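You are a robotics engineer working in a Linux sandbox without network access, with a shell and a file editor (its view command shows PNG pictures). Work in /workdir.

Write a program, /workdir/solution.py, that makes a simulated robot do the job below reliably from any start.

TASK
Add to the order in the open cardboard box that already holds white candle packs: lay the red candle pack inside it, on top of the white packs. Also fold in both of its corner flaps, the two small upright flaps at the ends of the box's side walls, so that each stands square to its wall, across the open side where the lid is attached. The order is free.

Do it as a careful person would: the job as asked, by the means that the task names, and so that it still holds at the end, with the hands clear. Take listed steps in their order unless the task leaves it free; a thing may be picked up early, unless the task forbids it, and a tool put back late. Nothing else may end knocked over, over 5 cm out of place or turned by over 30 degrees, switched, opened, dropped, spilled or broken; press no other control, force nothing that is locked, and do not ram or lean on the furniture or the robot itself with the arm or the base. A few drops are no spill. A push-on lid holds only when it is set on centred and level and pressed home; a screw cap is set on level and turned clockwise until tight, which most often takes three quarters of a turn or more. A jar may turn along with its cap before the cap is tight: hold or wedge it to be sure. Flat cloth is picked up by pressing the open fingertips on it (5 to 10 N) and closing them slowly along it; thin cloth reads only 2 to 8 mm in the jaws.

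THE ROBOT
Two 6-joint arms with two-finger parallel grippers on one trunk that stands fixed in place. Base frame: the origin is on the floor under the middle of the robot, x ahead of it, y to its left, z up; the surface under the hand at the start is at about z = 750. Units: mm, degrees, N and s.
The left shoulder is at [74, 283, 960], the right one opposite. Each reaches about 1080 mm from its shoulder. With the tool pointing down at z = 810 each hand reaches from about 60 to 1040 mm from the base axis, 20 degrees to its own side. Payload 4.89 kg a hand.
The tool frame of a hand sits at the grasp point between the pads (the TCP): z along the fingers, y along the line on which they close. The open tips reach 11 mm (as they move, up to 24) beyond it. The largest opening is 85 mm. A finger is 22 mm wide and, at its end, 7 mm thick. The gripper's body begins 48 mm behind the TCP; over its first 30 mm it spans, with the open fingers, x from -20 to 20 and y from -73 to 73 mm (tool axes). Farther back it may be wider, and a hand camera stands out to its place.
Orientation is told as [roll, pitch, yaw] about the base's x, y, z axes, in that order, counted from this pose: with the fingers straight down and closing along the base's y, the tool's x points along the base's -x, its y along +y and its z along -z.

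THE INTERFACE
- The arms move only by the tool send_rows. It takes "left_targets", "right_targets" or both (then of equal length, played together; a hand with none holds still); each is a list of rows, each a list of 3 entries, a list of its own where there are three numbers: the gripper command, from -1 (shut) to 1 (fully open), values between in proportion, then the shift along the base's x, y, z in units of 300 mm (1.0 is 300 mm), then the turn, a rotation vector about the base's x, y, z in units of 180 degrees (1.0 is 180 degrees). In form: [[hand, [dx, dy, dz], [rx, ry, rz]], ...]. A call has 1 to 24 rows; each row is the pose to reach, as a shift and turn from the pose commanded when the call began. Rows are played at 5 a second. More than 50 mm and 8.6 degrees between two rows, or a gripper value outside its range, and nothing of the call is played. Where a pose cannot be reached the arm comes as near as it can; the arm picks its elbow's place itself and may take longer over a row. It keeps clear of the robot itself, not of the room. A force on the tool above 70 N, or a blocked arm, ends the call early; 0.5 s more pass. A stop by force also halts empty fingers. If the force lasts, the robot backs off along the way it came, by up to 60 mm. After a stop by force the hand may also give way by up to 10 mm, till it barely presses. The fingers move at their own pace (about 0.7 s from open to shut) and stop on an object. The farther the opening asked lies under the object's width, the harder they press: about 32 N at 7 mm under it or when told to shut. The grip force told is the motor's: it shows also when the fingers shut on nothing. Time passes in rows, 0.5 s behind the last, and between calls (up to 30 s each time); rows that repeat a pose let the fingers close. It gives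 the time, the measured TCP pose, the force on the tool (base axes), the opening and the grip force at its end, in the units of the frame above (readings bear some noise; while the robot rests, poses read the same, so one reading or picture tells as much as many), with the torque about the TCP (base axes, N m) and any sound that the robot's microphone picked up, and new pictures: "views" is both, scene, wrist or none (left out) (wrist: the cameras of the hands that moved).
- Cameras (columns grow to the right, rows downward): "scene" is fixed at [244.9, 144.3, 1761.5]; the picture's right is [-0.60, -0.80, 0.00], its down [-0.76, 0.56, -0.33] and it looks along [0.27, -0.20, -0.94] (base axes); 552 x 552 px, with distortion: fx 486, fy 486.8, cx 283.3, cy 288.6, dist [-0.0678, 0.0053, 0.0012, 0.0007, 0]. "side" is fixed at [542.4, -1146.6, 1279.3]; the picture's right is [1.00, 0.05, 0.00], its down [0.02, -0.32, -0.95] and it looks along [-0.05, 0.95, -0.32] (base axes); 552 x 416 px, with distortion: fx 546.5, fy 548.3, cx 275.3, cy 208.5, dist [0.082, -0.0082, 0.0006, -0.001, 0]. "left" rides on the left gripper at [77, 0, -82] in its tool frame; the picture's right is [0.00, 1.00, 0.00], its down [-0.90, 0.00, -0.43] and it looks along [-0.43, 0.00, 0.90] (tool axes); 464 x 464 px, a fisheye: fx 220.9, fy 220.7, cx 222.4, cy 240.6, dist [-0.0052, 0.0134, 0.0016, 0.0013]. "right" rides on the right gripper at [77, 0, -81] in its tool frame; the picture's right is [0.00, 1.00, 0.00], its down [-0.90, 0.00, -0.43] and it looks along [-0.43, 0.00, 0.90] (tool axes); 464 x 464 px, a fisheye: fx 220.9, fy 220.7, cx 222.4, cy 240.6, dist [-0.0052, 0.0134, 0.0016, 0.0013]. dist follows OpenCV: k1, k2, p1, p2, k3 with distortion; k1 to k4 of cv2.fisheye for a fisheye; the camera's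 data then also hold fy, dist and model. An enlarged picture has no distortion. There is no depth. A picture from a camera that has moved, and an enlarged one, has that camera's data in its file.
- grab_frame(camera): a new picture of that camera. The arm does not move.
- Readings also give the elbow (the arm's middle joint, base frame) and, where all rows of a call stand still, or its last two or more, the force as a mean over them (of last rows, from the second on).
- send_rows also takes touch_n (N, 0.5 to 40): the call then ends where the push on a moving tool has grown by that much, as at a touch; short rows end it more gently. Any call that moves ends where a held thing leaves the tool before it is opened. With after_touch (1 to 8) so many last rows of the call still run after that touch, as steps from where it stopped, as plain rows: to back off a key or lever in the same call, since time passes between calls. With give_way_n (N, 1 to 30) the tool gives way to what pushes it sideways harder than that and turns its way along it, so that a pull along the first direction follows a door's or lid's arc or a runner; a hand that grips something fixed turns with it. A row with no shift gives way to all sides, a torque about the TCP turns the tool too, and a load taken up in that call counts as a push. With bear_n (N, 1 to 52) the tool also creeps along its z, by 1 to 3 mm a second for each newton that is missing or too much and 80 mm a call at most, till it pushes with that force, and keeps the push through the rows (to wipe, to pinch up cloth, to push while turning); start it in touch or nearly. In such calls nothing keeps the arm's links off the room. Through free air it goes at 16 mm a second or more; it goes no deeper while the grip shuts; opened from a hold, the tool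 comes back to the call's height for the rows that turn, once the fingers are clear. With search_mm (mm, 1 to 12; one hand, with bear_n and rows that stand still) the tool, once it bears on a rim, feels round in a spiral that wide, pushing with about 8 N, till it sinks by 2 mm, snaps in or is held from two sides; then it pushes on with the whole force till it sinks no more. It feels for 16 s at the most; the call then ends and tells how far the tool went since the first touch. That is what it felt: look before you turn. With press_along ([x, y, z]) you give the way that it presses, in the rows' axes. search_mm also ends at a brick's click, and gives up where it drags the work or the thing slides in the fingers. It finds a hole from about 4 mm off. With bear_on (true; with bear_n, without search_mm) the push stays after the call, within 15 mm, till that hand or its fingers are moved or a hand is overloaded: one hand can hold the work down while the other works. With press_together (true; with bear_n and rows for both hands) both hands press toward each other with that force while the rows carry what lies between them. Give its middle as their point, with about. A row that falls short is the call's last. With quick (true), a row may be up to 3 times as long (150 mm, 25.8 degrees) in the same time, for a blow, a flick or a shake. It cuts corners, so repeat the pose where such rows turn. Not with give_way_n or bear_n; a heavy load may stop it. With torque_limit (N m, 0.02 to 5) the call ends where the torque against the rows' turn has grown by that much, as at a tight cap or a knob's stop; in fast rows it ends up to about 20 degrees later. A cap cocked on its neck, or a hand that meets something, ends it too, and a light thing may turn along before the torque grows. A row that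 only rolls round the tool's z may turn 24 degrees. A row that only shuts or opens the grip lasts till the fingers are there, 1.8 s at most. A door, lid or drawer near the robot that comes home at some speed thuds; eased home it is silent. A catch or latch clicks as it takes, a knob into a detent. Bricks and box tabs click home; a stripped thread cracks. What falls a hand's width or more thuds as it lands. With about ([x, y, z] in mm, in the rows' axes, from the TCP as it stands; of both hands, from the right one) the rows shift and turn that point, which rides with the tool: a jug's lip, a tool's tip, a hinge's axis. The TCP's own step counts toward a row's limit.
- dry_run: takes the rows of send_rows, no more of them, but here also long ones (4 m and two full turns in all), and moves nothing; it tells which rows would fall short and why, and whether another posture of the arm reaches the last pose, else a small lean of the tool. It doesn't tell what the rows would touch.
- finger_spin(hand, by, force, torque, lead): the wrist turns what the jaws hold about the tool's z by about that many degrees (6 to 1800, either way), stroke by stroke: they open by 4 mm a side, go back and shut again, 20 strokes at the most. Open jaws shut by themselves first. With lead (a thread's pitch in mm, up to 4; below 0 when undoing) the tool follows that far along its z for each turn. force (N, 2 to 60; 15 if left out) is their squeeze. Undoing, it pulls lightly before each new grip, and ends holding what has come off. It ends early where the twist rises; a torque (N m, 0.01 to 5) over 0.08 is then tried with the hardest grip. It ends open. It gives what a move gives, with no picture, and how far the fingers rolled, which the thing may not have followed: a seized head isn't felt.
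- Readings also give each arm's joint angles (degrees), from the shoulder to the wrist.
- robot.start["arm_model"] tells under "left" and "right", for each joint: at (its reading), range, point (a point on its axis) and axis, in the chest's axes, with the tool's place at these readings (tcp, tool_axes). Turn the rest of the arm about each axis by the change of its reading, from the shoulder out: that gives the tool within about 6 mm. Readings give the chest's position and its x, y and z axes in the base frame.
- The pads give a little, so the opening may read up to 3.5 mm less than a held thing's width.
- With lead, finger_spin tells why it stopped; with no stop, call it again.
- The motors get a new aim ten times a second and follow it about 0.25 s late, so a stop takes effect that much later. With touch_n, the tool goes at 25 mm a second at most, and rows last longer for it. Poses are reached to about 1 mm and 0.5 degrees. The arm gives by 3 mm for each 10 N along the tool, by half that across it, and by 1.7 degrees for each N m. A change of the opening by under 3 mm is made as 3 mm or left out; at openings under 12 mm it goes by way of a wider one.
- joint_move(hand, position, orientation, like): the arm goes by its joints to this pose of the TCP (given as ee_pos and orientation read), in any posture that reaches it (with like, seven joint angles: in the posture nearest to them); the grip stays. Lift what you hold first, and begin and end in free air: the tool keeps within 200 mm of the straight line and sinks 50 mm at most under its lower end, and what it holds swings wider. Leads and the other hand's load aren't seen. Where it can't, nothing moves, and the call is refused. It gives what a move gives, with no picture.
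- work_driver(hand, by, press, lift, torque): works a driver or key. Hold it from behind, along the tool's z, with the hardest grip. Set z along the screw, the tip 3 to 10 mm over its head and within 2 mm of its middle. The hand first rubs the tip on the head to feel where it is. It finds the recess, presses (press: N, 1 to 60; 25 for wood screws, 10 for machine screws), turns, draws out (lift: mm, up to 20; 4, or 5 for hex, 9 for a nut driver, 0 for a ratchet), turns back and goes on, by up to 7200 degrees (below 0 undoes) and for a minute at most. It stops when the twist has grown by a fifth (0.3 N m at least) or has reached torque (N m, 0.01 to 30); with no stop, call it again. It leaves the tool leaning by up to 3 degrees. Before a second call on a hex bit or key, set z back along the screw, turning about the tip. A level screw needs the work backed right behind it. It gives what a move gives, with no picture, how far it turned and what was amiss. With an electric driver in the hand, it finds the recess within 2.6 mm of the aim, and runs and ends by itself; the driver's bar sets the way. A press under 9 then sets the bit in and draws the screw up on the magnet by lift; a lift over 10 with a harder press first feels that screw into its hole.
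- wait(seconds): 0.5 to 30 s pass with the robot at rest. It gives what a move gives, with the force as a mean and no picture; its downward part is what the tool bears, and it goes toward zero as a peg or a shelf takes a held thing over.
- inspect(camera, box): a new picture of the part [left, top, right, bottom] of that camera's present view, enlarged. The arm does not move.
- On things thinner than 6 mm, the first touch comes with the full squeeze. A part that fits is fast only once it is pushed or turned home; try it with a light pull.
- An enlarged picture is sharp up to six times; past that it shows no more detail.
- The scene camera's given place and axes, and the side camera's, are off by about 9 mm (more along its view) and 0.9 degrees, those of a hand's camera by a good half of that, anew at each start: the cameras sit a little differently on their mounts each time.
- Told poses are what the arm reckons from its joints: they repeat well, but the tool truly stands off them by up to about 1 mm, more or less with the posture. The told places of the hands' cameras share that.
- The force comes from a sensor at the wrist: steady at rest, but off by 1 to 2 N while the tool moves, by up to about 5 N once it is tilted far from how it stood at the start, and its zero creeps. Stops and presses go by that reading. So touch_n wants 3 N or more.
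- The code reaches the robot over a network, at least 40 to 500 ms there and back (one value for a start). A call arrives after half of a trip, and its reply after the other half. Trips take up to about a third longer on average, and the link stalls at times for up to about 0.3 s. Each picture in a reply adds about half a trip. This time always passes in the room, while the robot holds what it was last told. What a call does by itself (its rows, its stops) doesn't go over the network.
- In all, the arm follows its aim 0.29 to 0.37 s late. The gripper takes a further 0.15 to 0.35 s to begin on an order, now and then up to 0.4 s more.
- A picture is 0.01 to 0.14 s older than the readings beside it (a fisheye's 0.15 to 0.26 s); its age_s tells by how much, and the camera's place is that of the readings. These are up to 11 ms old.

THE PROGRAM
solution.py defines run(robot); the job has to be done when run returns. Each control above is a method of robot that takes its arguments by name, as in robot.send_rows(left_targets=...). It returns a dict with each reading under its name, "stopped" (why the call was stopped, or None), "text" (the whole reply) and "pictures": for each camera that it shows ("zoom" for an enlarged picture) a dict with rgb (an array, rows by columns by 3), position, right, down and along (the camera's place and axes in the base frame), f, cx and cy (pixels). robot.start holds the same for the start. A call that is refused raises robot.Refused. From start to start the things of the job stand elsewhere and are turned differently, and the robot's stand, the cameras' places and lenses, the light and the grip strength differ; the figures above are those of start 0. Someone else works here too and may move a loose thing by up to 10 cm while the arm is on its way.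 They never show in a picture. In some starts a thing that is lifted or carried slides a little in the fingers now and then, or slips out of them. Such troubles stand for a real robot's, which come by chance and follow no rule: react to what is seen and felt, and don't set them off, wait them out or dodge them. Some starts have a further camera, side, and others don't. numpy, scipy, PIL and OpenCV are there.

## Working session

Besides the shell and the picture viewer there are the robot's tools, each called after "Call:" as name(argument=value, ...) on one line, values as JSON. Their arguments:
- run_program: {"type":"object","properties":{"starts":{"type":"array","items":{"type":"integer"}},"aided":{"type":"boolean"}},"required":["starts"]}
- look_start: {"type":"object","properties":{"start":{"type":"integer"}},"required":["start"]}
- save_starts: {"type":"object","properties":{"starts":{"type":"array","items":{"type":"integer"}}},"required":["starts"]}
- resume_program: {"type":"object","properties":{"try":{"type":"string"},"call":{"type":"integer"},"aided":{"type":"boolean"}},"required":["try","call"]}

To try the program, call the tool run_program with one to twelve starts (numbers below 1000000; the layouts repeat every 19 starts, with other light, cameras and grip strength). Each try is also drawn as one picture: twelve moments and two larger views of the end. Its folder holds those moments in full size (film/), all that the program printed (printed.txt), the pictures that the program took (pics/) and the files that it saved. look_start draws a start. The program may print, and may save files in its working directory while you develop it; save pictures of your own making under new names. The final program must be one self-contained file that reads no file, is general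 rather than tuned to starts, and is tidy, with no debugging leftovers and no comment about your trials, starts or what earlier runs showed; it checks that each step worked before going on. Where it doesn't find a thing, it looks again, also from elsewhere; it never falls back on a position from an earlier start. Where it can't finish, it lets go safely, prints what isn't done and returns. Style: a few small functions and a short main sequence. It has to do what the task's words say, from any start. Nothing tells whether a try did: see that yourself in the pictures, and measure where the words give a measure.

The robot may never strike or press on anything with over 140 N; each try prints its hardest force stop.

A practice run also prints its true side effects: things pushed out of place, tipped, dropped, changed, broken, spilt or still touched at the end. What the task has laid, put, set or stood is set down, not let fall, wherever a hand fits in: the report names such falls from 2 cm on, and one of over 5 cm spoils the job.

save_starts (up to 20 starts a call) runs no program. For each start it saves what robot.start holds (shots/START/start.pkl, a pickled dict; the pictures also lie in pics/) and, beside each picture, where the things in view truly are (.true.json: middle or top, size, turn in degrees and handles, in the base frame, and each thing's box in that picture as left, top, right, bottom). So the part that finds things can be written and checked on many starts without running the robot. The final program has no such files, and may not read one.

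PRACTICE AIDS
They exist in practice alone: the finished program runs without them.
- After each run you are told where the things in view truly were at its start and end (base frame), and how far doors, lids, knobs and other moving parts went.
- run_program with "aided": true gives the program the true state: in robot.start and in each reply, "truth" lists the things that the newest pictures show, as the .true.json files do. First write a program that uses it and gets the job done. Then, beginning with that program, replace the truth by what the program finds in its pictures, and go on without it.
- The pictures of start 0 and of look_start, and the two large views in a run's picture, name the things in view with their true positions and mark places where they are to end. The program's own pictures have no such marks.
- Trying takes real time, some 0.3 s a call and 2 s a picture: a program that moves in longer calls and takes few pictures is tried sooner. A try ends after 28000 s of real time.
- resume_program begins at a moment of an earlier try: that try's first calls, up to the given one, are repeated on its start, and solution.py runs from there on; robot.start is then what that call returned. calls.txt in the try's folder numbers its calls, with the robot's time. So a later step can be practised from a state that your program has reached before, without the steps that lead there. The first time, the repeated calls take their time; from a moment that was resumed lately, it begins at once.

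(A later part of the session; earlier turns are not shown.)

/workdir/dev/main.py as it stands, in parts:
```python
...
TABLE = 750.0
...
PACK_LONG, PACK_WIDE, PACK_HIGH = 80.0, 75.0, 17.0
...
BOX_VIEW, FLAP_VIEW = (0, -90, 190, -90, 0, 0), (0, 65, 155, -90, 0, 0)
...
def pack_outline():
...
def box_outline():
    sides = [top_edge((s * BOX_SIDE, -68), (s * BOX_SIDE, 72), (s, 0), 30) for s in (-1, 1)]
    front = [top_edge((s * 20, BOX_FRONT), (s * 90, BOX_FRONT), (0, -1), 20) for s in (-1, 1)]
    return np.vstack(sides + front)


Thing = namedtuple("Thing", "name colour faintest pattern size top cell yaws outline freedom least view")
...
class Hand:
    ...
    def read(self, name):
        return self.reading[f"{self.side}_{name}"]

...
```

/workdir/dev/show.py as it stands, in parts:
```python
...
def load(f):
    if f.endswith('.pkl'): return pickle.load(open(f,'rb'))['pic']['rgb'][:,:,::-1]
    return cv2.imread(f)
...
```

View /workdir/dev/v.png

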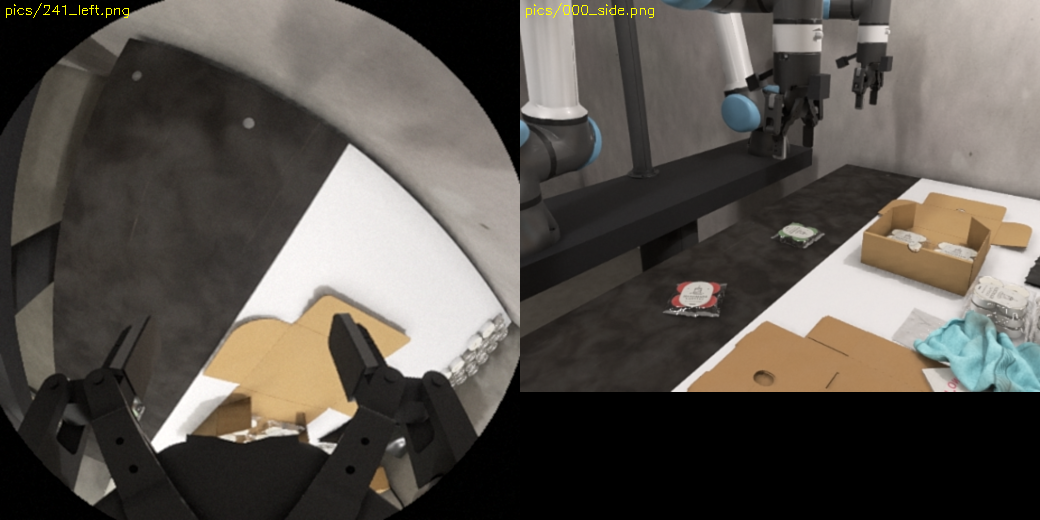

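```bash
cd /workdir && ls . dev && cat dev/main.py
```

```text
.:
dev
pics
runs
shots
solution.py
start0

dev:
cam0.py
collect.py
dbg.py
drop_tail.py
lib0.py
m0.png
m12.png
m6.png
main.py
mont.py
overview.py
show.py
t1.py
t2.py
t3.py
t4.py
t5.py
t6.py
t7.py
v.png
v1.py
vis.py
"""Lays the red candle pack on the white packs in the open box and folds in its corner flaps.

A pose is [x, y, z, yaw, pitch, roll] in mm and degrees. The box's frame lies under the middle of
its floor, with y toward the lid; the pack's lies under its middle, with y along its label.
"""
from collections import namedtuple

import cv2
import numpy as np
from scipy.ndimage import map_coordinates
from scipy.optimize import least_squares
from scipy.spatial.transform import Rotation

OPEN, SHUT = 85.0, 0.0
TABLE = 750.0
CLEAR = TABLE + 110  # at this height the hand carries the pack over the box's rim
PARKED = (380, -560, 1080, 0, 0, 0)
WORK_AREA = (650, 0, TABLE, -60, 0, 0)
LOOKOUTS = [(x, y, TABLE + 230, -60, 0, 0)
            for x, y in ((700, 100), (620, -130), (400, -220), (400, 50), (600, 300))]

BOX_SIDE, BOX_FRONT, BOX_HIGH, WHITE_TOP = 103.5, -87.5, 70.0, 19.0
HINGE_X, HINGE_Y = 102.5, 79.0
FLAPS = {"left": -1, "right": 1}
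PACK_LONG, PACK_WIDE, PACK_HIGH = 80.0, 75.0, 17.0
CANDLE_X, CANDLE_Y, CANDLE_RADIUS, LABEL_RADIUS, LABEL_STRETCH = 20.0, 18.8, 18.0, 27.3, 10.7

# In the box's frame: poses of the hand for looking, and those of a pack caught on the front wall.
BOX_VIEW, FLAP_VIEW = (0, -90, 190, -90, 0, 0), (0, 65, 155, -90, 0, 0)
MOUNT_VIEWS = [(0, -40, 190, -90, 0, 0), (15, 10, 175, -20, 0, 0),
               (0, 0, 150, -90, 25, 0), (-15, 10, 175, -160, 0, 0)]
PERCHES = [(0, -82, BOX_HIGH, -90, 0, 0), (0, -45, 40, -90, -35, 0)]


class Trouble(Exception):
    """A step that could not be done."""


# Geometry

def rotation(pose):
    return Rotation.from_euler("xyz", np.asarray(pose)[:2:-1], degrees=True)


def angles_of(turn):
    return turn.as_euler("xyz", degrees=True)[::-1]


def placed(frame, points):
    return np.asarray(points) @ rotation(frame).as_matrix().T + frame[:3]


def composed(frame, pose):
    """Takes a pose out of a frame."""
    return np.r_[placed(frame, pose[:3]), angles_of(rotation(frame) * rotation(pose))]


def relative(frame, pose):
    """Takes a pose into a frame."""
    back = rotation(frame).inv()
    return np.r_[back.apply(pose[:3] - frame[:3]), angles_of(back * rotation(pose))]


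def wrapped(angle, period, about):
    return (angle - about + period / 2) % period - period / 2 + about


def at_height(pose, z):
    return np.r_[pose[:2], z, pose[3:]]


def level(pose):
    return np.r_[pose[:4], 0, 0]


def apart(a, b):
    return np.linalg.norm(a[:2] - b[:2])


def off_walls(x, y):
    """How far a point in the box's frame lies outside its walls; below zero inside."""
    return np.maximum(np.abs(x) - BOX_SIDE, np.abs(y) + BOX_FRONT)


# How things look: a pattern of coloured and plain areas, and an outline of points with normals

def off_candles(x, y):
    return np.hypot(np.abs(x) - CANDLE_X, np.abs(y) - CANDLE_Y) - CANDLE_RADIUS


def off_label(x, y):
    return np.hypot(x, np.maximum(np.abs(y) - LABEL_STRETCH, 0)) - LABEL_RADIUS


def pack_pattern(x, y):
    candles, label = off_candles(x, y), off_label(x, y)
    return [(candles < -1) & (label > 1)], [label < -1, (candles > 3) & (candles < 12)]


def box_pattern(x, y):
    def area(x0, x1, y0, y1):
        return (np.abs(x) >= x0) & (np.abs(x) <= x1) & (y >= y0) & (y <= y1)

    lid, walls = area(0, 95, 90, 200), area(95, 105, -80, 75) | area(0, 100, -88, -78)
    packs, table = area(30, 80, -60, 65), area(150, 175, -90, 100) | area(0, 110, -160, -135)
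    return [lid, walls], [packs, table]


def pack_outline():
    a = np.radians(np.arange(2.5, 360, 5))
    ring = np.c_[np.cos(a), np.sin(a), 0 * a]
    rims = np.vstack([np.hstack([CANDLE_RADIUS * ring + [x, y, PACK_HIGH - 1], ring])
                      for x in (-CANDLE_X, CANDLE_X) for y in (-CANDLE_Y, CANDLE_Y)])
    label = np.hstack([LABEL_RADIUS * ring + [0, 0, PACK_HIGH], -ring])
    label[:, 1] += LABEL_STRETCH * np.sign(ring[:, 1])
    return np.vstack([rims[off_label(*rims.T[:2]) > 3], label[off_candles(*label.T[:2]) < -3]])


def top_edge(a, b, outward, count):
    return np.linspace((*a, BOX_HIGH, *outward, 0), (*b, BOX_HIGH, *outward, 0), count)


def box_outline():
    sides = [top_edge((s * BOX_SIDE, -68), (s * BOX_SIDE, 72), (s, 0), 30) for s in (-1, 1)]
    front = [top_edge((s * 20, BOX_FRONT), (s * 90, BOX_FRONT), (0, -1), 20) for s in (-1, 1)]
    return np.vstack(sides + front)


Thing = namedtuple("Thing", "name colour faintest pattern size top cell yaws outline freedom least view")
BOX = Thing("open box", "card", 0.25, box_pattern, 230, 15, 4.5, range(-180, 180, 3),
            box_outline(), (30, 30, 15, 10, 0, 0), 0.75, BOX_VIEW)
PACK = Thing("red candle pack", "red", 0.1, pack_pattern, 60, PACK_HIGH, 2.2, range(-90, 90, 6),
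             pack_outline(), (20, 20, 20, 20, 10, 10), 0.55, (0, 0, 120, 0, 0, 0))


# Vision

def prepared(pic, mount):
    r, g, b = np.moveaxis(cv2.GaussianBlur(pic["rgb"].astype(np.float32), (0, 0), 0.7), -1, 0)
    return dict(pic, mount=mount, grey=(r + g + b) / 3, card=r - b, red=r - 2 * g + b)


def project(pic, points):
    """Pixels of points, allowing for the small shift and turn of the camera on its mount."""
    q = (points - pic["position"]) @ np.array([pic["right"], pic["down"], pic["along"]]).T
    x, y, z = np.moveaxis(q + pic["mount"][:3] + np.cross(np.radians(pic["mount"][3:]), q), -1, 0)
    k = pic["dist"]
    if pic["model"] == "fisheye":
        r = np.hypot(x, y) + 1e-9
        t = np.arctan2(r, z)
        s = t * (1 + k[0] * t**2 + k[1] * t**4 + k[2] * t**6 + k[3] * t**8) / r
        u, v = x * s, y * s
    else:
        x, y = np.clip([x, y] / np.maximum(z, 1.0), -1.2, 1.2)
        r2 = x * x + y * y
        s = 1 + k[0] * r2 + k[1] * r2**2 + k[4] * r2**3
        u = x * s + 2 * k[2] * x * y + k[3] * (r2 + 2 * x * x)
        v = y * s + 2 * k[3] * x * y + k[2] * (r2 + 2 * y * y)
    return np.stack([pic["cx"] + pic["f"] * u, pic["cy"] + pic["fy"] * v], -1)


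def sample(image, pixels):
    return map_coordinates(image, [pixels[..., 1], pixels[..., 0]], order=1, mode="nearest")


def spot(pic, thing, plane, span):
    """The rough pose in a plane, near its origin, where a thing's pattern fits best, or None."""
    def grid(extent):
        n = int(extent / thing.cell)
        return np.mgrid[-n:n + 1, -n:n + 1] * thing.cell

    (x, y), (u, v) = grid(span + thing.size), grid(thing.size)
    pixels = project(pic, placed(plane, np.stack([x, y, 0 * x + thing.top], -1)))
    tint = np.clip((pic[thing.colour] / (pic["grey"] + 20) - thing.faintest) / 0.2, 0, 1)
    plan = sample(tint, pixels).astype(np.float32)
    plan[((pixels < 0) | (pixels >= tint.shape[::-1])).any(-1)] = 0.3
    best, pose = 0.1, None
    for yaw in thing.yaws:
        c, s = np.cos(np.radians(yaw)), np.sin(np.radians(yaw))
        areas = zip((plan, 1 - plan), thing.pattern(c * u + s * v, c * v - s * u))
        scores = np.prod([cv2.matchTemplate(image, np.float32(part / part.sum()), cv2.TM_CCORR)
                          for image, parts in areas for part in parts], 0)
        if scores.max() > best:
            i, j = np.add(np.unravel_index(scores.argmax(), scores.shape), len(u) // 2)
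            best, pose = scores.max(), composed(plane, (x[i, j], y[i, j], 0, yaw, 0, 0))
    dbg("spot", thing.name, round(float(best), 2), None if pose is None else pose.round(1))
    return pose


def find_edges(pic, colour, outline, pose, reach):
    """For each point of an outline, the steepest fall of a colour within reach pixels of it."""
    points, outward = outline[:, :3], outline[:, 3:]
    at, along, out = (project(pic, placed(pose, points + shift))
                      for shift in (0, np.cross([0, 0, 1], outward), outward))
    normal = (along - at)[:, ::-1] * [1, -1]
    normal *= (np.sign(np.sum(normal * (out - at), 1)) / np.linalg.norm(normal, axis=1))[:, None]
    steps = np.arange(-reach - 1, reach + 1.01, 0.25)
    profile = sample(pic[colour], at[:, None] + steps[:, None] * normal[:, None])
    fall = profile[:, :-8] - profile[:, 8:]
    return at + steps[4:-4][fall.argmax(1), None] * normal, normal, fall.max(1) > 8


def fit(pics, colour, outline, pose, freedom, mount_freedom=(0,) * 6, reaches=(12, 8, 5, 3)):
    """Fits an outline to pictures; gives its pose, the camera's mount and the share that fits."""
    start, spread = np.r_[pose, pics[0]["mount"]], np.r_[freedom, mount_freedom]

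    def state(change):
        values = start + change * spread
        return values[:6], [dict(pic, mount=values[6:]) for pic in pics]

    def misses(change):
        pose, views = state(change)
        points = placed(pose, outline[:, :3])
        return np.concatenate([np.where(seen, np.sum((project(view, points) - at) * normal, 1), 99)
                               for view, (at, normal, seen) in zip(views, edges)])

    change = np.zeros(12)
    for reach in reaches:
        pose, views = state(change)
        edges = [find_edges(view, colour, outline, pose, reach) for view in views]
        soft = reach / 3
        change = least_squares(lambda c: np.r_[soft * np.arctan(misses(c) / soft), c], change).x
    pose, views = state(change)
    return pose, views[0]["mount"], np.mean(np.abs(misses(change)) < 1.2)


def locate(pic, thing, near):
    """The exact pose of a thing in a close picture, or None."""
    rough = spot(pic, thing, near, 130)
    if rough is None:
        return None
    pose, _, share = fit([pic], thing.colour, thing.outline, rough, thing.freedom)
    dbg("locate", thing.name, pose.round(1), round(share, 2))
    return pose if share > thing.least else None


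def still_there(pic, box):
    """Whether the front part of the box shows where the box was seen before."""
    front = BOX.outline[BOX.outline[:, 1] < -25]
    share = fit([pic], BOX.colour, front, box, BOX.freedom, reaches=(6, 3))[2]
    dbg("still", round(share, 2))
    return share > 0.8


def flap_angle(pic, box, side):
    """The angle of a flap whose top edge shows against the white packs; None if farther out."""
    hinge = composed(box, (side * HINGE_X, HINGE_Y, 0, side * 88, 0, 0))
    top = top_edge((-side, 32), (-side, 67), (-side, 0), 30)
    pose, _, share = fit([pic], BOX.colour, top, hinge, (0.1, 0.1, 0, 10, 0, 0), reaches=(9, 5, 3))
    angle = side * relative(box, pose)[3]
    dbg("flap", side, round(angle, 1), round(share, 2))
    return angle if share > 0.6 and angle > 78 else None


# Motion

class Hand:
    """One arm with its gripper and camera, and the poses in which it last saw things."""

    def __init__(self, robot, side):
        self.robot, self.side, self.reading = robot, side, robot.start
        self.opening, self.mount, self.seen = OPEN, np.zeros(6), {}
        self.home = self.gripped_at = self.pose

    @staticmethod
    def unwound(pose):
        """The pose with its yaw within the wrist's travel."""
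        return np.r_[pose[:3], wrapped(pose[3], 360, -25), pose[4:]]

    def read(self, name):
        return self.reading[f"{self.side}_{name}"]

    @property
    def pose(self):
        return self.unwound(np.r_[self.read("ee_pos"), self.read("orientation")[::-1]])

    @property
    def holding(self):
        return SHUT < self.opening < min(OPEN, self.read("finger_gap") - 2)

    def rows(self, poses):
        here = self.pose
        return {f"{self.side}_targets": [
            [2 * self.opening / OPEN - 1, ((pose[:3] - here[:3]) / 300).tolist(),
             ((rotation(pose) * rotation(here).inv()).as_rotvec() / np.pi).tolist()]
            for pose in poses]}

    def reaches(self, pose):
        return "fall short" not in self.robot.dry_run(**self.rows([pose]))["text"]

    def follow(self, poses, **options):
        """Goes through the poses; tells whether the hand got to the last one unhindered."""
        for first in range(0, len(poses), 20):
            part = poses[first:first + 20]
            self.reading = self.robot.send_rows(**self.rows(part), **options)
            if self.reading["stopped"] or np.linalg.norm(self.pose[:3] - part[-1][:3]) > 5:
                dbg("stop", str(self.reading["stopped"])[:62], self.pose.round(1), part[-1].round(1), self.read("finger_gap"))
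                return False
        return True

    def move(self, goal, step=42, **options):
        """Goes straight to a pose, in rows of at most step mm."""
        goal = self.unwound(goal)
        way = np.abs(goal - self.pose)
        count = int(max(np.linalg.norm(way[:3]) / step, way[3:].sum() / 8)) + 1
        poses = np.linspace(self.pose, goal, count + 1)[1:]
        return way.max() < 0.5 or self.follow(poses, **options)

    def rise(self):
        return self.pose[2] > CLEAR - 3 or self.move(at_height(self.pose, CLEAR), 25)

    def travel(self, goal):
        """Goes up, across above the box's rim, and down by touch."""
        over = self.rise() and self.move(at_height(goal, max(goal[2], CLEAR)))
        return over and (goal[2] > CLEAR - 3 or self.move(goal, 5, touch_n=4))

    def grip(self, opening):
        if opening != self.opening:
            self.opening, self.gripped_at = opening, self.pose
            self.follow([self.pose] * 4)

    def look(self, camera=None):
        """A picture at rest, from the hand's own camera unless another is named."""
        name, mount = (camera, np.zeros(6)) if camera else (self.side, self.mount)
        self.reading = self.robot.wait(seconds=0.5)
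        return prepared(self.robot.grab_frame(camera=name)["pictures"][name], mount)


# Finding things

def survey(hand):
    """Notes where the scene camera shows the box and the pack."""
    hand.travel(hand.home)
    pic = hand.look("scene")
    return {thing.name: spot(pic, thing, WORK_AREA, 550) for thing in (BOX, PACK)}


def sightings(hand, thing):
    """Poses in which a thing may be, the likeliest first; looks round for more as needed."""
    yield hand.seen[thing.name]
    if thing is PACK:
        yield from (composed(hand.seen[BOX.name], perch) for perch in PERCHES)
    yield survey(hand)[thing.name]
    for lookout in LOOKOUTS:
        hand.travel(lookout)
        yield spot(hand.look(), thing, at_height(lookout, TABLE), 280)


def find(hand, thing):
    """Looks at a thing from right above it and gives its pose."""
    for count, guess in enumerate(sightings(hand, thing)):
        for _ in range(3):
            if guess is None:
                break
            hand.travel(composed(level(guess), thing.view) + [0, 0, 20 * (count % 3), 0, 0, 0])
            pose = locate(hand.look(), thing, guess)
            if pose is not None and apart(pose, guess) < 50:
                hand.seen[thing.name] = pose
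                return pose
            guess = pose
    raise Trouble(f"the {thing.name} was not found")


def calibrate(hand):
    """Finds how the hand's camera sits on its mount, from several views of the box."""
    for _ in range(3):
        box, pics = at_height(find(hand, BOX), TABLE), []
        for view in MOUNT_VIEWS:
            hand.travel(composed(box, view))
            pics.append(hand.look())
        box, mount, share = fit(pics, BOX.colour, BOX.outline, box, (50, 50, 0, 10, 0, 0),
                                (6, 6, 15, 0.6, 0.6, 0.6), (20, 14, 8, 4, 3))
        dbg("calib", box.round(1), mount.round(1), round(share, 2))
        if share > 0.8:
            hand.mount, hand.seen[BOX.name] = mount, box
            return
    raise Trouble("the views of the open box do not agree")


# The pack

def grasp_pose(pack, turn, lean):
    """The hand at the pack, with the pads flat on two of its sides and the fingers leaning."""
    pose = composed(pack, (0, 0, PACK_HIGH + 0.5 + abs(lean) / 10, turn, 0, 0))
    return np.r_[pose[:4], lean, pose[5] if abs(pose[5]) > 4 else 0]


def cramped(box, pose):
    """Whether the open gripper would come down on a wall of the box."""
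    body = np.vstack([np.linspace((x, -73, 0), (x, 73, 0), 30) for x in (-20, 20)])
    return np.abs(off_walls(*placed(relative(box, pose), body).T[:2]) + 3).min() < 5


def grasps(hand, box, pack):
    """The turns and leans of the hand with which it can take the pack, the roomiest first."""
    turns = [round(wrapped(pack[3] + turn, 180, -60) - pack[3]) for turn in (0, 90)]
    poses = {(turn, lean): grasp_pose(pack, turn, lean) for lean in (0, -15, 15) for turn in turns}
    usable = [grasp for grasp, pose in poses.items()
              if abs(pose[5]) < 20 and hand.reaches(at_height(pose, CLEAR))]
    return sorted(usable, key=lambda grasp: cramped(box, poses[grasp]))


def pick_up(hand, turn, lean):
    """Steers the hand over the pack by sight and grips it; tells whether it holds the pack."""
    pack, above = hand.seen[PACK.name], np.array([0, 0, 32, 0, 0, 0])
    hand.travel(grasp_pose(pack, turn, lean) + above)
    for _ in range(5):
        pack = locate(hand.look(), PACK, pack)
        if pack is None:
            return False
        hand.seen[PACK.name], goal = pack, grasp_pose(pack, turn, lean)
        dbg("off", (goal - hand.pose).round(1), turn, lean)
        if apart(goal, hand.pose) > 20:
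            return False
        if apart(goal, hand.pose) < 2 and abs(relative(goal, hand.pose)[3]) < 3:
            break
        hand.move(goal + above, 5, touch_n=4)
    if not hand.move(goal, 5, touch_n=4):
        return False
    width = PACK_LONG if turn % 180 else PACK_WIDE
    hand.grip(width - 5)
    dbg("grip", hand.read("finger_gap"), hand.read("gripper_force"))
    return abs(hand.read("finger_gap") - width) < 2.5


def carry_in(hand):
    """Carries the held pack squarely across the front wall to the middle of the box."""
    box = hand.seen[BOX.name]
    grasp = relative(hand.seen[PACK.name], hand.pose)
    lean = np.clip(grasp[4], -30, 30) if abs(grasp[4]) > 4 else 0
    if off_walls(*relative(box, hand.pose)[:2]) > 10:
        if not hand.travel(composed(box, (0, -150, CLEAR - TABLE, -90, lean, 0))):
            return
        if not still_there(hand.look(), box):
            box = find(hand, BOX)
    hand.travel(composed(box, (0, 0, CLEAR - TABLE, -90, lean, 0)))


def set_down(hand, height):
    """Lowers the held pack by touch and lets go; tells whether it rested at about that height."""
    for z, step in ((height + 18, 5), (TABLE + 5, 1.5)):
        if hand.holding:
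            hand.move(at_height(hand.pose, z), step, touch_n=3.5)
    dbg("down", hand.pose.round(1), height, hand.read("finger_gap"))
    rested = hand.holding and abs(hand.pose[2] - height) < 15
    hand.grip(OPEN)
    return rested


def lies_in(box, pack):
    x, y, z, _, pitch, roll = relative(box, pack)
    return off_walls(x, y) < -40 and abs(z - WHITE_TOP) < 6 and np.hypot(pitch, roll) < 7


def lay_pack(hand):
    """Lays the pack on the white packs unless it lies there; one that fell in is laid anew."""
    fallen, misses = False, 0
    for _ in range(10):
        pack, box = find(hand, PACK), hand.seen[BOX.name]
        if lies_in(box, pack) and not fallen:
            return
        choices = grasps(hand, box, pack)
        if not choices:
            break
        if pick_up(hand, *choices[misses // 2 % len(choices)]):
            carry_in(hand)
            fallen, misses = not set_down(hand, TABLE + WHITE_TOP + PACK_HIGH), 0
            hand.seen[PACK.name] = level(at_height(hand.pose, TABLE + WHITE_TOP / 2))
        else:
            misses += 1
            hand.grip(OPEN)
    raise Trouble("the red candle pack is not laid on the white packs")


# The flaps

def push_flap(hand, box, side, start, end):
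    """Sweeps the shut fingertips round a flap's hinge, so that they take it to the end angle."""
    def beside(angle, gap=11.5):
        flap = composed(box, (side * HINGE_X, HINGE_Y, BOX_HIGH, side * angle, 0, 0))
        return composed(flap, (side * np.sign(end - start) * gap, 53, 0, -90 - side * angle, 0, 0))

    hand.grip(SHUT)
    if hand.travel(beside(start)):
        hand.follow([beside(a) for a in np.linspace(start, end, int(abs(end - start) / 4.5) + 2)])
        hand.move(beside(end, 18))
    hand.rise()


def crooked_flaps(hand):
    """The angles of the flaps that do not stand square to their walls."""
    hand.grip(OPEN)
    box = find(hand, BOX)
    hand.travel(composed(box, FLAP_VIEW))
    pic = hand.look()
    angles = {name: flap_angle(pic, box, side) for name, side in FLAPS.items()}
    return {name: angle for name, angle in angles.items() if angle is None or abs(angle - 90) > 2}


def fold_flaps(hand):
    """Pushes the flaps in and measures them, pushing on or back until both stand square."""
    aims, crooked = dict.fromkeys(FLAPS, 90), crooked_flaps(hand)
    for attempt in range(4):
        for name, angle in crooked.items():
            if angle is None:
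                start, end = 10 - 10 * attempt, aims[name]
            elif angle < 90:
                aims[name] = min(aims[name] + 90 - angle, 95)
                start, end = angle - 12, aims[name]
            else:
                start, end = angle + 12, 90
            push_flap(hand, hand.seen[BOX.name], FLAPS[name], start, end)
        crooked = crooked_flaps(hand)
        if not crooked:
            return
    raise Trouble(" and ".join(f"the {name} corner flap is not square" for name in crooked))


# The job

def done(step, hand):
    """Does a step; if it fails, says so and puts back what the hand holds."""
    try:
        step(hand)
    except (Trouble, hand.robot.Refused) as trouble:
        print("Not done:", trouble)
        if hand.holding:
            rest = hand.gripped_at
            hand.travel(at_height(rest, CLEAR))
            set_down(hand, rest[2])
        return False
    return True


def run(robot):
    Hand(robot, "right").travel(PARKED)
    hand = Hand(robot, "left")
    hand.seen = survey(hand)
    if done(calibrate, hand):
        laid = done(lay_pack, hand)
        if done(fold_flaps, hand) and laid and done(lay_pack, hand):
            print("The red pack lies on the white packs and both corner flaps stand square.")
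    else:
        print("Not done: the red candle pack is not laid and the corner flaps are not folded")
    hand.travel(hand.home)
```

```bash
cd /workdir && cat dev/dbg.py && cat dev/drop_tail.py && cat dev/t7.py && cat dev/show.py
```

```text
np.set_printoptions(suppress=True, linewidth=200)
def dbg(*a):
    print(*a, file=open("dbg.txt", "a"))

import pickle
def truth_of(hand):
    rep = hand.robot.grab_frame(camera='scene'); t = rep['truth'][0]
    return t, relative(hand.seen[BOX.name], np.r_[t['centre'], 0, 0, 0])[:3].round()
real_carry = carry_in
def run(robot):
    global carry_in
    Hand(robot, "right").travel(PARKED)
    hand = Hand(robot, "left")
    hand.seen = survey(hand)
    calibrate(hand)
    rng = np.random.default_rng()
    box = hand.seen[BOX.name]
    for n in range(8):
        for _ in range(4):
            pack = find(hand, PACK)
            if pick_up(hand, *grasps(hand, box, pack)[0]): break
            hand.grip(OPEN)
        d = rng.uniform(-45, 45)
        a, b = (composed(box, (0, y + d, 110, -90, 0, 0)) for y in (-225, 38))
        if not hand.travel(a):
            hand.grip(OPEN); hand.seen[PACK.name] = at_height(hand.pose, TABLE); continue
        rows = hand.rows(np.linspace(a, b, 8)[1:-1])
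        for r in rows['left_targets'][3:]: r[0] = 1.0
        hand.opening = OPEN
        hand.reading = robot.send_rows(**rows)
        hand.seen[PACK.name] = level(at_height(hand.pose, TABLE + 10))
        hand.travel(composed(box, (0, -80, 170, -90, 0, 0)))
        hand.look()
        rep = robot.grab_frame(camera='left'); t = rep['truth'][0]
        dbg('DROP', n, round(d), relative(box, np.r_[t['centre'], 0, 0, 0])[:3].round(), t.get('yaw'), t.get('tilt'))
        pickle.dump({'pic': rep['pictures']['left'], 'mount': hand.mount, 'box': box, 'truth': rep['truth']}, open(f'drop{n}.pkl', 'wb'))
        ok = done(lay_pack, hand)
        t = robot.grab_frame(camera='left')['truth'][0]
        dbg('RESULT', ok, relative(box, np.r_[t['centre'], 0, 0, 0])[:3].round(), t.get('tilt'))
        if not ok: break
    hand.travel(hand.home)
import sys,pickle,glob,json,time
src=open('dev/main.py').read()+'\nnp.set_printoptions(suppress=True,linewidth=200)\ndbg=lambda *a: print("    ",*a)\n'
exec(src)
for f in sorted(glob.glob(sys.argv[1])):
    d=pickle.load(open(f,'rb')); t=d['truth'][0]; box=d['box']
    print(f,t['centre'],t.get('yaw'),t.get('tilt'))
    pic=prepared(d['pic'],d['mount'])
    for g in [np.r_[t['centre'][:2],760,-60,0,0]]+[composed(box,p) for p in PERCHES]:
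        if locate(pic,PACK,g) is not None: break
import sys, pickle, cv2, numpy as np
def load(f):
    if f.endswith('.pkl'): return pickle.load(open(f,'rb'))['pic']['rgb'][:,:,::-1]
    return cv2.imread(f)
out=sys.argv[1]; ncol=int(sys.argv[2]); size=int(sys.argv[3])
ims=[]
for f in sys.argv[4:]:
    im=load(f); k=size/max(im.shape[:2]); im=cv2.resize(im,None,fx=k,fy=k,interpolation=cv2.INTER_CUBIC if k>1 else cv2.INTER_AREA)
    c=np.zeros((size,size,3),np.uint8); c[:im.shape[0],:im.shape[1]]=im[:size,:size]
    cv2.putText(c,'/'.join(f.split('/')[-2:])[-28:],(4,14),0,0.45,(0,255,255),1); ims.append(c)
while len(ims)%ncol: ims.append(ims[0]*0)
cv2.imwrite(out,np.vstack([np.hstack(ims[i:i+ncol]) for i in range(0,len(ims),ncol)]))
```

```bash
cd /workdir && ls shots | tr '\n' ' '; echo; ls shots/0 shots/0/pics; python3 - <<'E'
import json,glob
for s in sorted(int(x.split('/')[-1]) for x in glob.glob('shots/*')):
    fs=glob.glob(f'shots/{s}/pics/*scene*.true.json')
    if not fs: continue
    d=json.load(open(fs[0]))
    if s==0: print(json.dumps(d)[:1500])
    t=d if isinstance(d,list) else d.get('things',d)
    print(s,[(x.get('name','')[:14],x.get('centre',x.get('top')),x.get('yaw')) for x in t][:3])
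E
```

```text
0 1 10 11 12 13 14 15 16 17 18 19 2 20 21 22 23 24 25 26 27 28 29 3 30 31 32 33 34 35 36 37 38 39 4 40 41 42 43 44 45 46 47 48 49 5 50 51 52 53 54 55 56 57 58 6 7 8 9 
shots/0:
pics
start.pkl

shots/0/pics:
000_left.json
000_left.png
000_left.true.json
000_right.json
000_right.png
000_right.true.json
000_scene.json
000_scene.png
000_scene.true.json
000_side.json
000_side.png
000_side.true.json
{"time_s": 0.0, "things": [{"name": "candle pack", "centre": [444.0, -214.0, 758.0], "size": [80.0, 75.0, 17.0], "yaw": 179.0, "tilt": 0, "foot_top_z": [750.0, 767.0], "box": [334, 254, 384, 305]}, {"name": "inside of the open box", "top": [769.0, 67.0, 752.0], "size": [195.0, 154.0], "yaw": 0.0}, {"name": "open box right corner flap", "centre": [848.0, 172.0, 786.0], "handles": [[825.0, 197.0, 801.0]], "moves": "turns", "axis": [0.0, 0.0, 1.0], "pivot": [872.0, 146.0, 751.0], "now": 42.0, "shut_open": [90.0, 0.0], "box": [104, 214, 124, 253]}, {"name": "open box left corner flap", "centre": [684.0, 176.0, 786.0], "handles": [[701.0, 206.0, 801.0]], "moves": "turns", "axis": [0.0, 0.0, -1.0], "pivot": [667.0, 146.0, 751.0], "now": 30.0, "shut_open": [90.0, 0.0], "box": [130, 284, 170, 298]}, {"name": "candle pack", "centre": [500.0, 0.0, 758.0], "size": [80.0, 75.0, 17.0], "yaw": -90.0, "tilt": 0, "foot_top_z": [750.0, 767.0], "box": [243, 292, 297, 342]}, {"name": "third blank left front corner flap", "centre": [730.0, -256.0, 755.0], "handles": [[696.0, -242.0, 755.0]], "moves": "turns", "axis": [-0.01, 1.0, 0.0], "pivot": [765.0, -291.0, 755.0], "now": 0.0, "shut_open": [90.0, 0.0]}, {"name": "top blank left front corner flap", "centre": [734.0, -255.0, 757.0], "handles": [[700.0, -241.0, 757.0]], "moves": "turns", "axis": [0.0, 1.0, 0.0], "pivot": [769.0, -290.0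, 757.0], "now": 0.0, "shut_open": [90.0, 0.0], "box": [278, 169, 290, 189]}, {"name": "bottom blank left front 
0 [('candle pack', [444.0, -214.0, 758.0], 179.0), ('inside of the ', [769.0, 67.0, 752.0], 0.0), ('open box right', [848.0, 172.0, 786.0], None)]
1 [('candle pack', [520.0, -203.0, 758.0], 137.0), ('inside of the ', [800.0, 221.0, 752.0], 4.0), ('open box right', [872.0, 330.0, 786.0], None)]
2 [('candle pack', [657.0, -147.0, 758.0], 107.0), ('inside of the ', [799.0, 37.0, 752.0], 2.0), ('open box right', [874.0, 144.0, 786.0], None)]
3 [('candle pack', [644.0, -191.0, 758.0], -63.0), ('inside of the ', [769.0, 67.0, 752.0], 0.0), ('open box right', [848.0, 172.0, 786.0], None)]
4 [('candle pack', [449.0, -257.0, 758.0], -58.0), ('inside of the ', [776.0, 138.0, 752.0], 9.0), ('open box right', [838.0, 253.0, 786.0], None)]
5 [('candle pack', [509.0, -302.0, 758.0], -145.0), ('inside of the ', [819.0, 67.0, 752.0], 0.0), ('open box right', [898.0, 172.0, 786.0], None)]
6 [('candle pack', [409.0, -263.0, 758.0], -9.0), ('inside of the ', [769.0, 67.0, 752.0], 0.0), ('open box right', [848.0, 172.0, 786.0], None)]
7 [('candle pack', [597.0, -169.0, 758.0], 133.0), ('inside of the ', [717.0, 120.0, 752.0], 0.0), ('open box right', [796.0, 225.0, 786.0], None)]
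8 [('candle pack', [435.0, -195.0, 758.0], 129.0), ('inside of the ', [769.0, 117.0, 752.0], 0.0), ('open box right', [848.0, 222.0, 786.0], None)]
9 [('candle pack', [587.0, -224.0, 758.0], -107.0), ('inside of the ', [802.0, 146.0, 752.0], -1.0), ('open box right', [884.0, 249.0, 786.0], None)]
10 [('candle pack', [580.0, -131.0, 758.0], -154.0), ('inside of the ', [747.0, 129.0, 752.0], 7.0), ('open box right', [812.0, 243.0, 786.0], None)]
11 [('candle pack', [675.0, -82.0, 758.0], 144.0), ('inside of the ', [819.0, 117.0, 752.0], 0.0), ('open box right', [898.0, 222.0, 786.0], None)]
12 [('candle pack', [441.0, -98.0, 758.0], -130.0), ('inside of the ', [814.0, 183.0, 752.0], 18.0), ('open box right', [858.0, 307.0, 786.0], None)]
13 [('candle pack', [697.0, -77.0, 758.0], -146.0), ('inside of the ', [784.0, 111.0, 752.0], 9.0), ('open box right', [846.0, 227.0, 786.0], None)]
14 [('candle pack', [364.0, -131.0, 758.0], -49.0), ('inside of the ', [719.0, 67.0, 752.0], 0.0), ('open box right', [798.0, 172.0, 786.0], None)]
15 [('candle pack', [634.0, -89.0, 758.0], 125.0), ('inside of the ', [823.0, 156.0, 752.0], -3.0), ('open box right', [907.0, 257.0, 786.0], None)]
16 [('candle pack', [458.0, -260.0, 758.0], -148.0), ('inside of the ', [819.0, 67.0, 752.0], 0.0), ('open box right', [898.0, 172.0, 786.0], None)]
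17 [('candle pack', [436.0, -313.0, 758.0], 32.0), ('inside of the ', [719.0, 67.0, 752.0], 0.0), ('open box right', [798.0, 172.0, 786.0], None)]
18 [('candle pack', [422.0, -167.0, 758.0], -62.0), ('inside of the ', [836.0, 185.0, 752.0], 3.0), ('open box right', [910.0, 294.0, 786.0], None)]
19 [('candle pack', [444.0, -214.0, 758.0], 179.0), ('inside of the ', [769.0, 67.0, 752.0], 0.0), ('open box right', [848.0, 172.0, 786.0], None)]
20 [('candle pack', [520.0, -203.0, 758.0], 137.0), ('inside of the ', [800.0, 221.0, 752.0], 4.0), ('open box right', [872.0, 330.0, 786.0], None)]
21 [('candle pack', [657.0, -147.0, 758.0], 107.0), ('inside of the ', [799.0, 37.0, 752.0], 2.0), ('open box right', [874.0, 144.0, 786.0], None)]
22 [('candle pack', [644.0, -191.0, 758.0], -63.0), ('inside of the ', [769.0, 67.0, 752.0], 0.0), ('open box right', [848.0, 172.0, 786.0], None)]
23 [('candle pack', [449.0, -257.0, 758.0], -58.0), ('inside of the ', [776.0, 138.0, 752.0], 9.0), ('open box right', [838.0, 253.0, 786.0], None)]
24 [('candle pack', [509.0, -302.0, 758.0], -145.0), ('inside of the ', [819.0, 67.0, 752.0], 0.0), ('open box right', [898.0, 172.0, 786.0], None)]
25 [('candle pack', [409.0, -263.0, 758.0], -9.0), ('inside of the ', [769.0, 67.0, 752.0], 0.0), ('open box right', [848.0, 172.0, 786.0], None)]
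26 [('candle pack', [597.0, -169.0, 758.0], 133.0), ('inside of the ', [717.0, 120.0, 752.0], 0.0), ('open box right', [796.0, 225.0, 786.0], None)]
27 [('candle pack', [435.0, -195.0, 758.0], 129.0), ('inside of the ', [769.0, 117.0, 752.0], 0.0), ('open box right', [848.0, 222.0, 786.0], None)]
28 [('candle pack', [587.0, -224.0, 758.0], -107.0), ('inside of the ', [802.0, 146.0, 752.0], -1.0), ('open box right', [884.0, 249.0, 786.0], None)]
29 [('candle pack', [580.0, -131.0, 758.0], -154.0), ('inside of the ', [747.0, 129.0, 752.0], 7.0), ('open box right', [812.0, 243.0, 786.0], None)]
30 [('candle pack', [675.0, -82.0, 758.0], 144.0), ('inside of the ', [819.0, 117.0, 752.0], 0.0), ('open box right', [898.0, 222.0, 786.0], None)]
31 [('candle pack', [441.0, -98.0, 758.0], -130.0), ('inside of the ', [814.0, 183.0, 752.0], 18.0), ('open box right', [858.0, 307.0, 786.0], None)]
32 [('candle pack', [697.0, -77.0, 758.0], -146.0), ('inside of the ', [784.0, 111.0, 752.0], 9.0), ('open box right', [846.0, 227.0, 786.0], None)]
33 [('candle pack', [364.0, -131.0, 758.0], -49.0), ('inside of the ', [719.0, 67.0, 752.0], 0.0), ('open box right', [798.0, 172.0, 786.0], None)]
34 [('candle pack', [634.0, -89.0, 758.0], 125.0), ('inside of the ', [823.0, 156.0, 752.0], -3.0), ('open box right', [907.0, 257.0, 786.0], None)]
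35 [('candle pack', [458.0, -260.0, 758.0], -148.0), ('inside of the ', [819.0, 67.0, 752.0], 0.0), ('open box right', [898.0, 172.0, 786.0], None)]
36 [('candle pack', [436.0, -313.0, 758.0], 32.0), ('inside of the ', [719.0, 67.0, 752.0], 0.0), ('open box right', [798.0, 172.0, 786.0], None)]
37 [('candle pack', [422.0, -167.0, 758.0], -62.0), ('inside of the ', [836.0, 185.0, 752.0], 3.0), ('open box right', [910.0, 293.0, 786.0], None)]
38 [('candle pack', [444.0, -214.0, 758.0], 179.0), ('inside of the ', [769.0, 67.0, 752.0], 0.0), ('open box right', [848.0, 172.0, 786.0], None)]
39 [('candle pack', [520.0, -203.0, 758.0], 137.0), ('inside of the ', [800.0, 221.0, 752.0], 4.0), ('open box right', [872.0, 330.0, 786.0], None)]
40 [('candle pack', [657.0, -147.0, 758.0], 107.0), ('inside of the ', [799.0, 37.0, 752.0], 2.0), ('open box right', [874.0, 144.0, 786.0], None)]
41 [('candle pack', [644.0, -191.0, 758.0], -63.0), ('inside of the ', [769.0, 67.0, 752.0], 0.0), ('open box right', [848.0, 172.0, 786.0], None)]
42 [('candle pack', [449.0, -257.0, 758.0], -58.0), ('inside of the ', [776.0, 138.0, 752.0], 9.0), ('open box right', [838.0, 253.0, 786.0], None)]
43 [('candle pack', [509.0, -302.0, 758.0], -145.0), ('inside of the ', [819.0, 67.0, 752.0], 0.0), ('open box right', [898.0, 172.0, 786.0], None)]
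44 [('candle pack', [409.0, -263.0, 758.0], -9.0), ('inside of the ', [769.0, 67.0, 752.0], 0.0), ('open box right', [848.0, 172.0, 786.0], None)]
45 [('candle pack', [597.0, -169.0, 758.0], 133.0), ('inside of the ', [717.0, 120.0, 752.0], 0.0), ('open box right', [796.0, 225.0, 786.0], None)]
46 [('candle pack', [435.0, -195.0, 758.0], 129.0), ('inside of the ', [769.0, 117.0, 752.0], 0.0), ('open box right', [848.0, 222.0, 786.0], None)]
47 [('candle pack', [587.0, -224.0, 758.0], -107.0), ('inside of the ', [802.0, 146.0, 752.0], -1.0), ('open box right', [884.0, 249.0, 786.0], None)]
48 [('candle pack', [580.0, -131.0, 758.0], -154.0), ('inside of the ', [747.0, 129.0, 752.0], 7.0), ('open box right', [812.0, 243.0, 786.0], None)]
49 [('candle pack', [675.0, -82.0, 758.0], 144.0), ('inside of the ', [819.0, 117.0, 752.0], 0.0), ('open box right', [898.0, 222.0, 786.0], None)]
50 [('candle pack', [441.0, -98.0, 758.0], -130.0), ('inside of the ', [814.0, 183.0, 752.0], 18.0), ('open box right', [858.0, 307.0, 786.0], None)]
51 [('candle pack', [697.0, -77.0, 758.0], -146.0), ('inside of the ', [784.0, 111.0, 752.0], 9.0), ('open box right', [846.0, 227.0, 786.0], None)]
52 [('candle pack', [364.0, -131.0, 758.0], -49.0), ('inside of the ', [719.0, 67.0, 752.0], 0.0), ('open box right', [798.0, 172.0, 786.0], None)]
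53 [('candle pack', [634.0, -89.0, 758.0], 125.0), ('inside of the ', [823.0, 156.0, 752.0], -3.0), ('open box right', [907.0, 257.0, 786.0], None)]
54 [('candle pack', [458.0, -260.0, 758.0], -148.0), ('inside of the ', [819.0, 67.0, 752.0], 0.0), ('open box right', [898.0, 172.0, 786.0], None)]
55 [('candle pack', [436.0, -313.0, 758.0], 32.0), ('inside of the ', [719.0, 67.0, 752.0], 0.0), ('open box right', [798.0, 172.0, 786.0], None)]
56 [('candle pack', [422.0, -167.0, 758.0], -62.0), ('inside of the ', [836.0, 185.0, 752.0], 3.0), ('open box right', [910.0, 293.0, 786.0], None)]
57 [('candle pack', [444.0, -214.0, 758.0], 179.0), ('inside of the ', [769.0, 67.0, 752.0], 0.0), ('open box right', [848.0, 172.0, 786.0], None)]
58 [('candle pack', [520.0, -203.0, 758.0], 137.0), ('inside of the ', [800.0, 221.0, 752.0], 4.0), ('open box right', [872.0, 331.0, 786.0], None)]
```

View /workdir/start0/pics/000_scene.png

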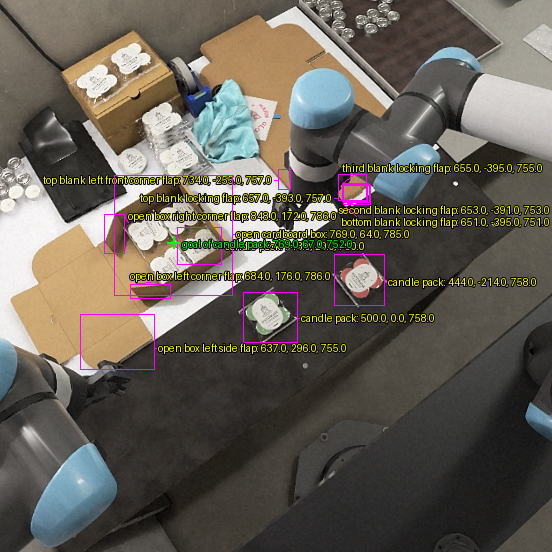

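```bash
cd /workdir && cp dev/main.py dev/main_a.py && python3 - <<'E'
s=open('dev/main.py').read()
def rep(a,b):
    global s
    assert s.count(a)==1,(a,s.count(a))
    s=s.replace(a,b)
rep('''WORK_AREA = (650, 0, TABLE, -60, 0, 0)
LOOKOUTS = [(x, y, TABLE + 230, -60, 0, 0)
            for x, y in ((700, 100), (620, -130), (400, -220), (400, 50), (600, 300))]
''','''BENCH, BENCH_SPAN = (600, -45, TABLE, 0, 0, 0), 380  # the part of the bench that the hand reaches
LOOKOUTS = [(x, y, TABLE + 230, -60, 0, 0) for x in (680, 420) for y in (80, -170)]
''')
rep('''Thing = namedtuple("Thing", "name colour faintest pattern size top cell yaws outline freedom least view")
BOX = Thing("open box", "card", 0.25, box_pattern, 230, 15, 4.5, range(-180, 180, 3),
            box_outline(), (30, 30, 15, 10, 0, 0), 0.75, BOX_VIEW)
PACK = Thing("red candle pack", "red", 0.1, pack_pattern, 60, PACK_HIGH, 2.2, range(-90, 90, 6),
             pack_outline(), (20, 20, 20, 20, 10, 10), 0.55, (0, 0, 120, 0, 0, 0))
''','''BOX = Thing(name="open box", colour="card", faintest=0.25, pattern=box_pattern, radius=230, top=15,
            period=360, outline=box_outline(), freedom=(30, 30, 15, 10, 0, 0), least_fit=0.75,
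            view=(0, -90, 190, -90, 0, 0))
PACK = Thing(name="red candle pack", colour="red", faintest=0.1, pattern=pack_pattern, radius=60,
             top=PACK_HIGH, period=180, outline=pack_outline(), freedom=(20, 20, 20, 20, 10, 10),
             least_fit=0.55, view=(0, 0, 120, 0, 0, 0))
''')
open('dev/main.py','w').write(s)
E
grep -n "thing\.\|BOX_VIEW" dev/main.py
```

```text
28:BOX_VIEW, FLAP_VIEW = (0, -90, 190, -90, 0, 0), (0, 65, 155, -90, 0, 0)
169:        n = int(extent / thing.cell)
170:        return np.mgrid[-n:n + 1, -n:n + 1] * thing.cell
172:    (x, y), (u, v) = grid(span + thing.size), grid(thing.size)
173:    pixels = project(pic, placed(plane, np.stack([x, y, 0 * x + thing.top], -1)))
174:    tint = np.clip((pic[thing.colour] / (pic["grey"] + 20) - thing.faintest) / 0.2, 0, 1)
178:    for yaw in thing.yaws:
180:        areas = zip((plan, 1 - plan), thing.pattern(c * u + s * v, c * v - s * u))
186:    dbg("spot", thing.name, round(float(best), 2), None if pose is None else pose.round(1))
232:    pose, _, share = fit([pic], thing.colour, thing.outline, rough, thing.freedom)
233:    dbg("locate", thing.name, pose.round(1), round(share, 2))
234:    return pose if share > thing.least else None
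335:    return {thing.name: spot(pic, thing, WORK_AREA, 550) for thing in (BOX, PACK)}
340:    yield hand.seen[thing.name]
343:    yield survey(hand)[thing.name]
355:            hand.travel(composed(level(guess), thing.view) + [0, 0, 20 * (count % 3), 0, 0, 0])
358:                hand.seen[thing.name] = pose
361:    raise Trouble(f"the {thing.name} was not found")
```

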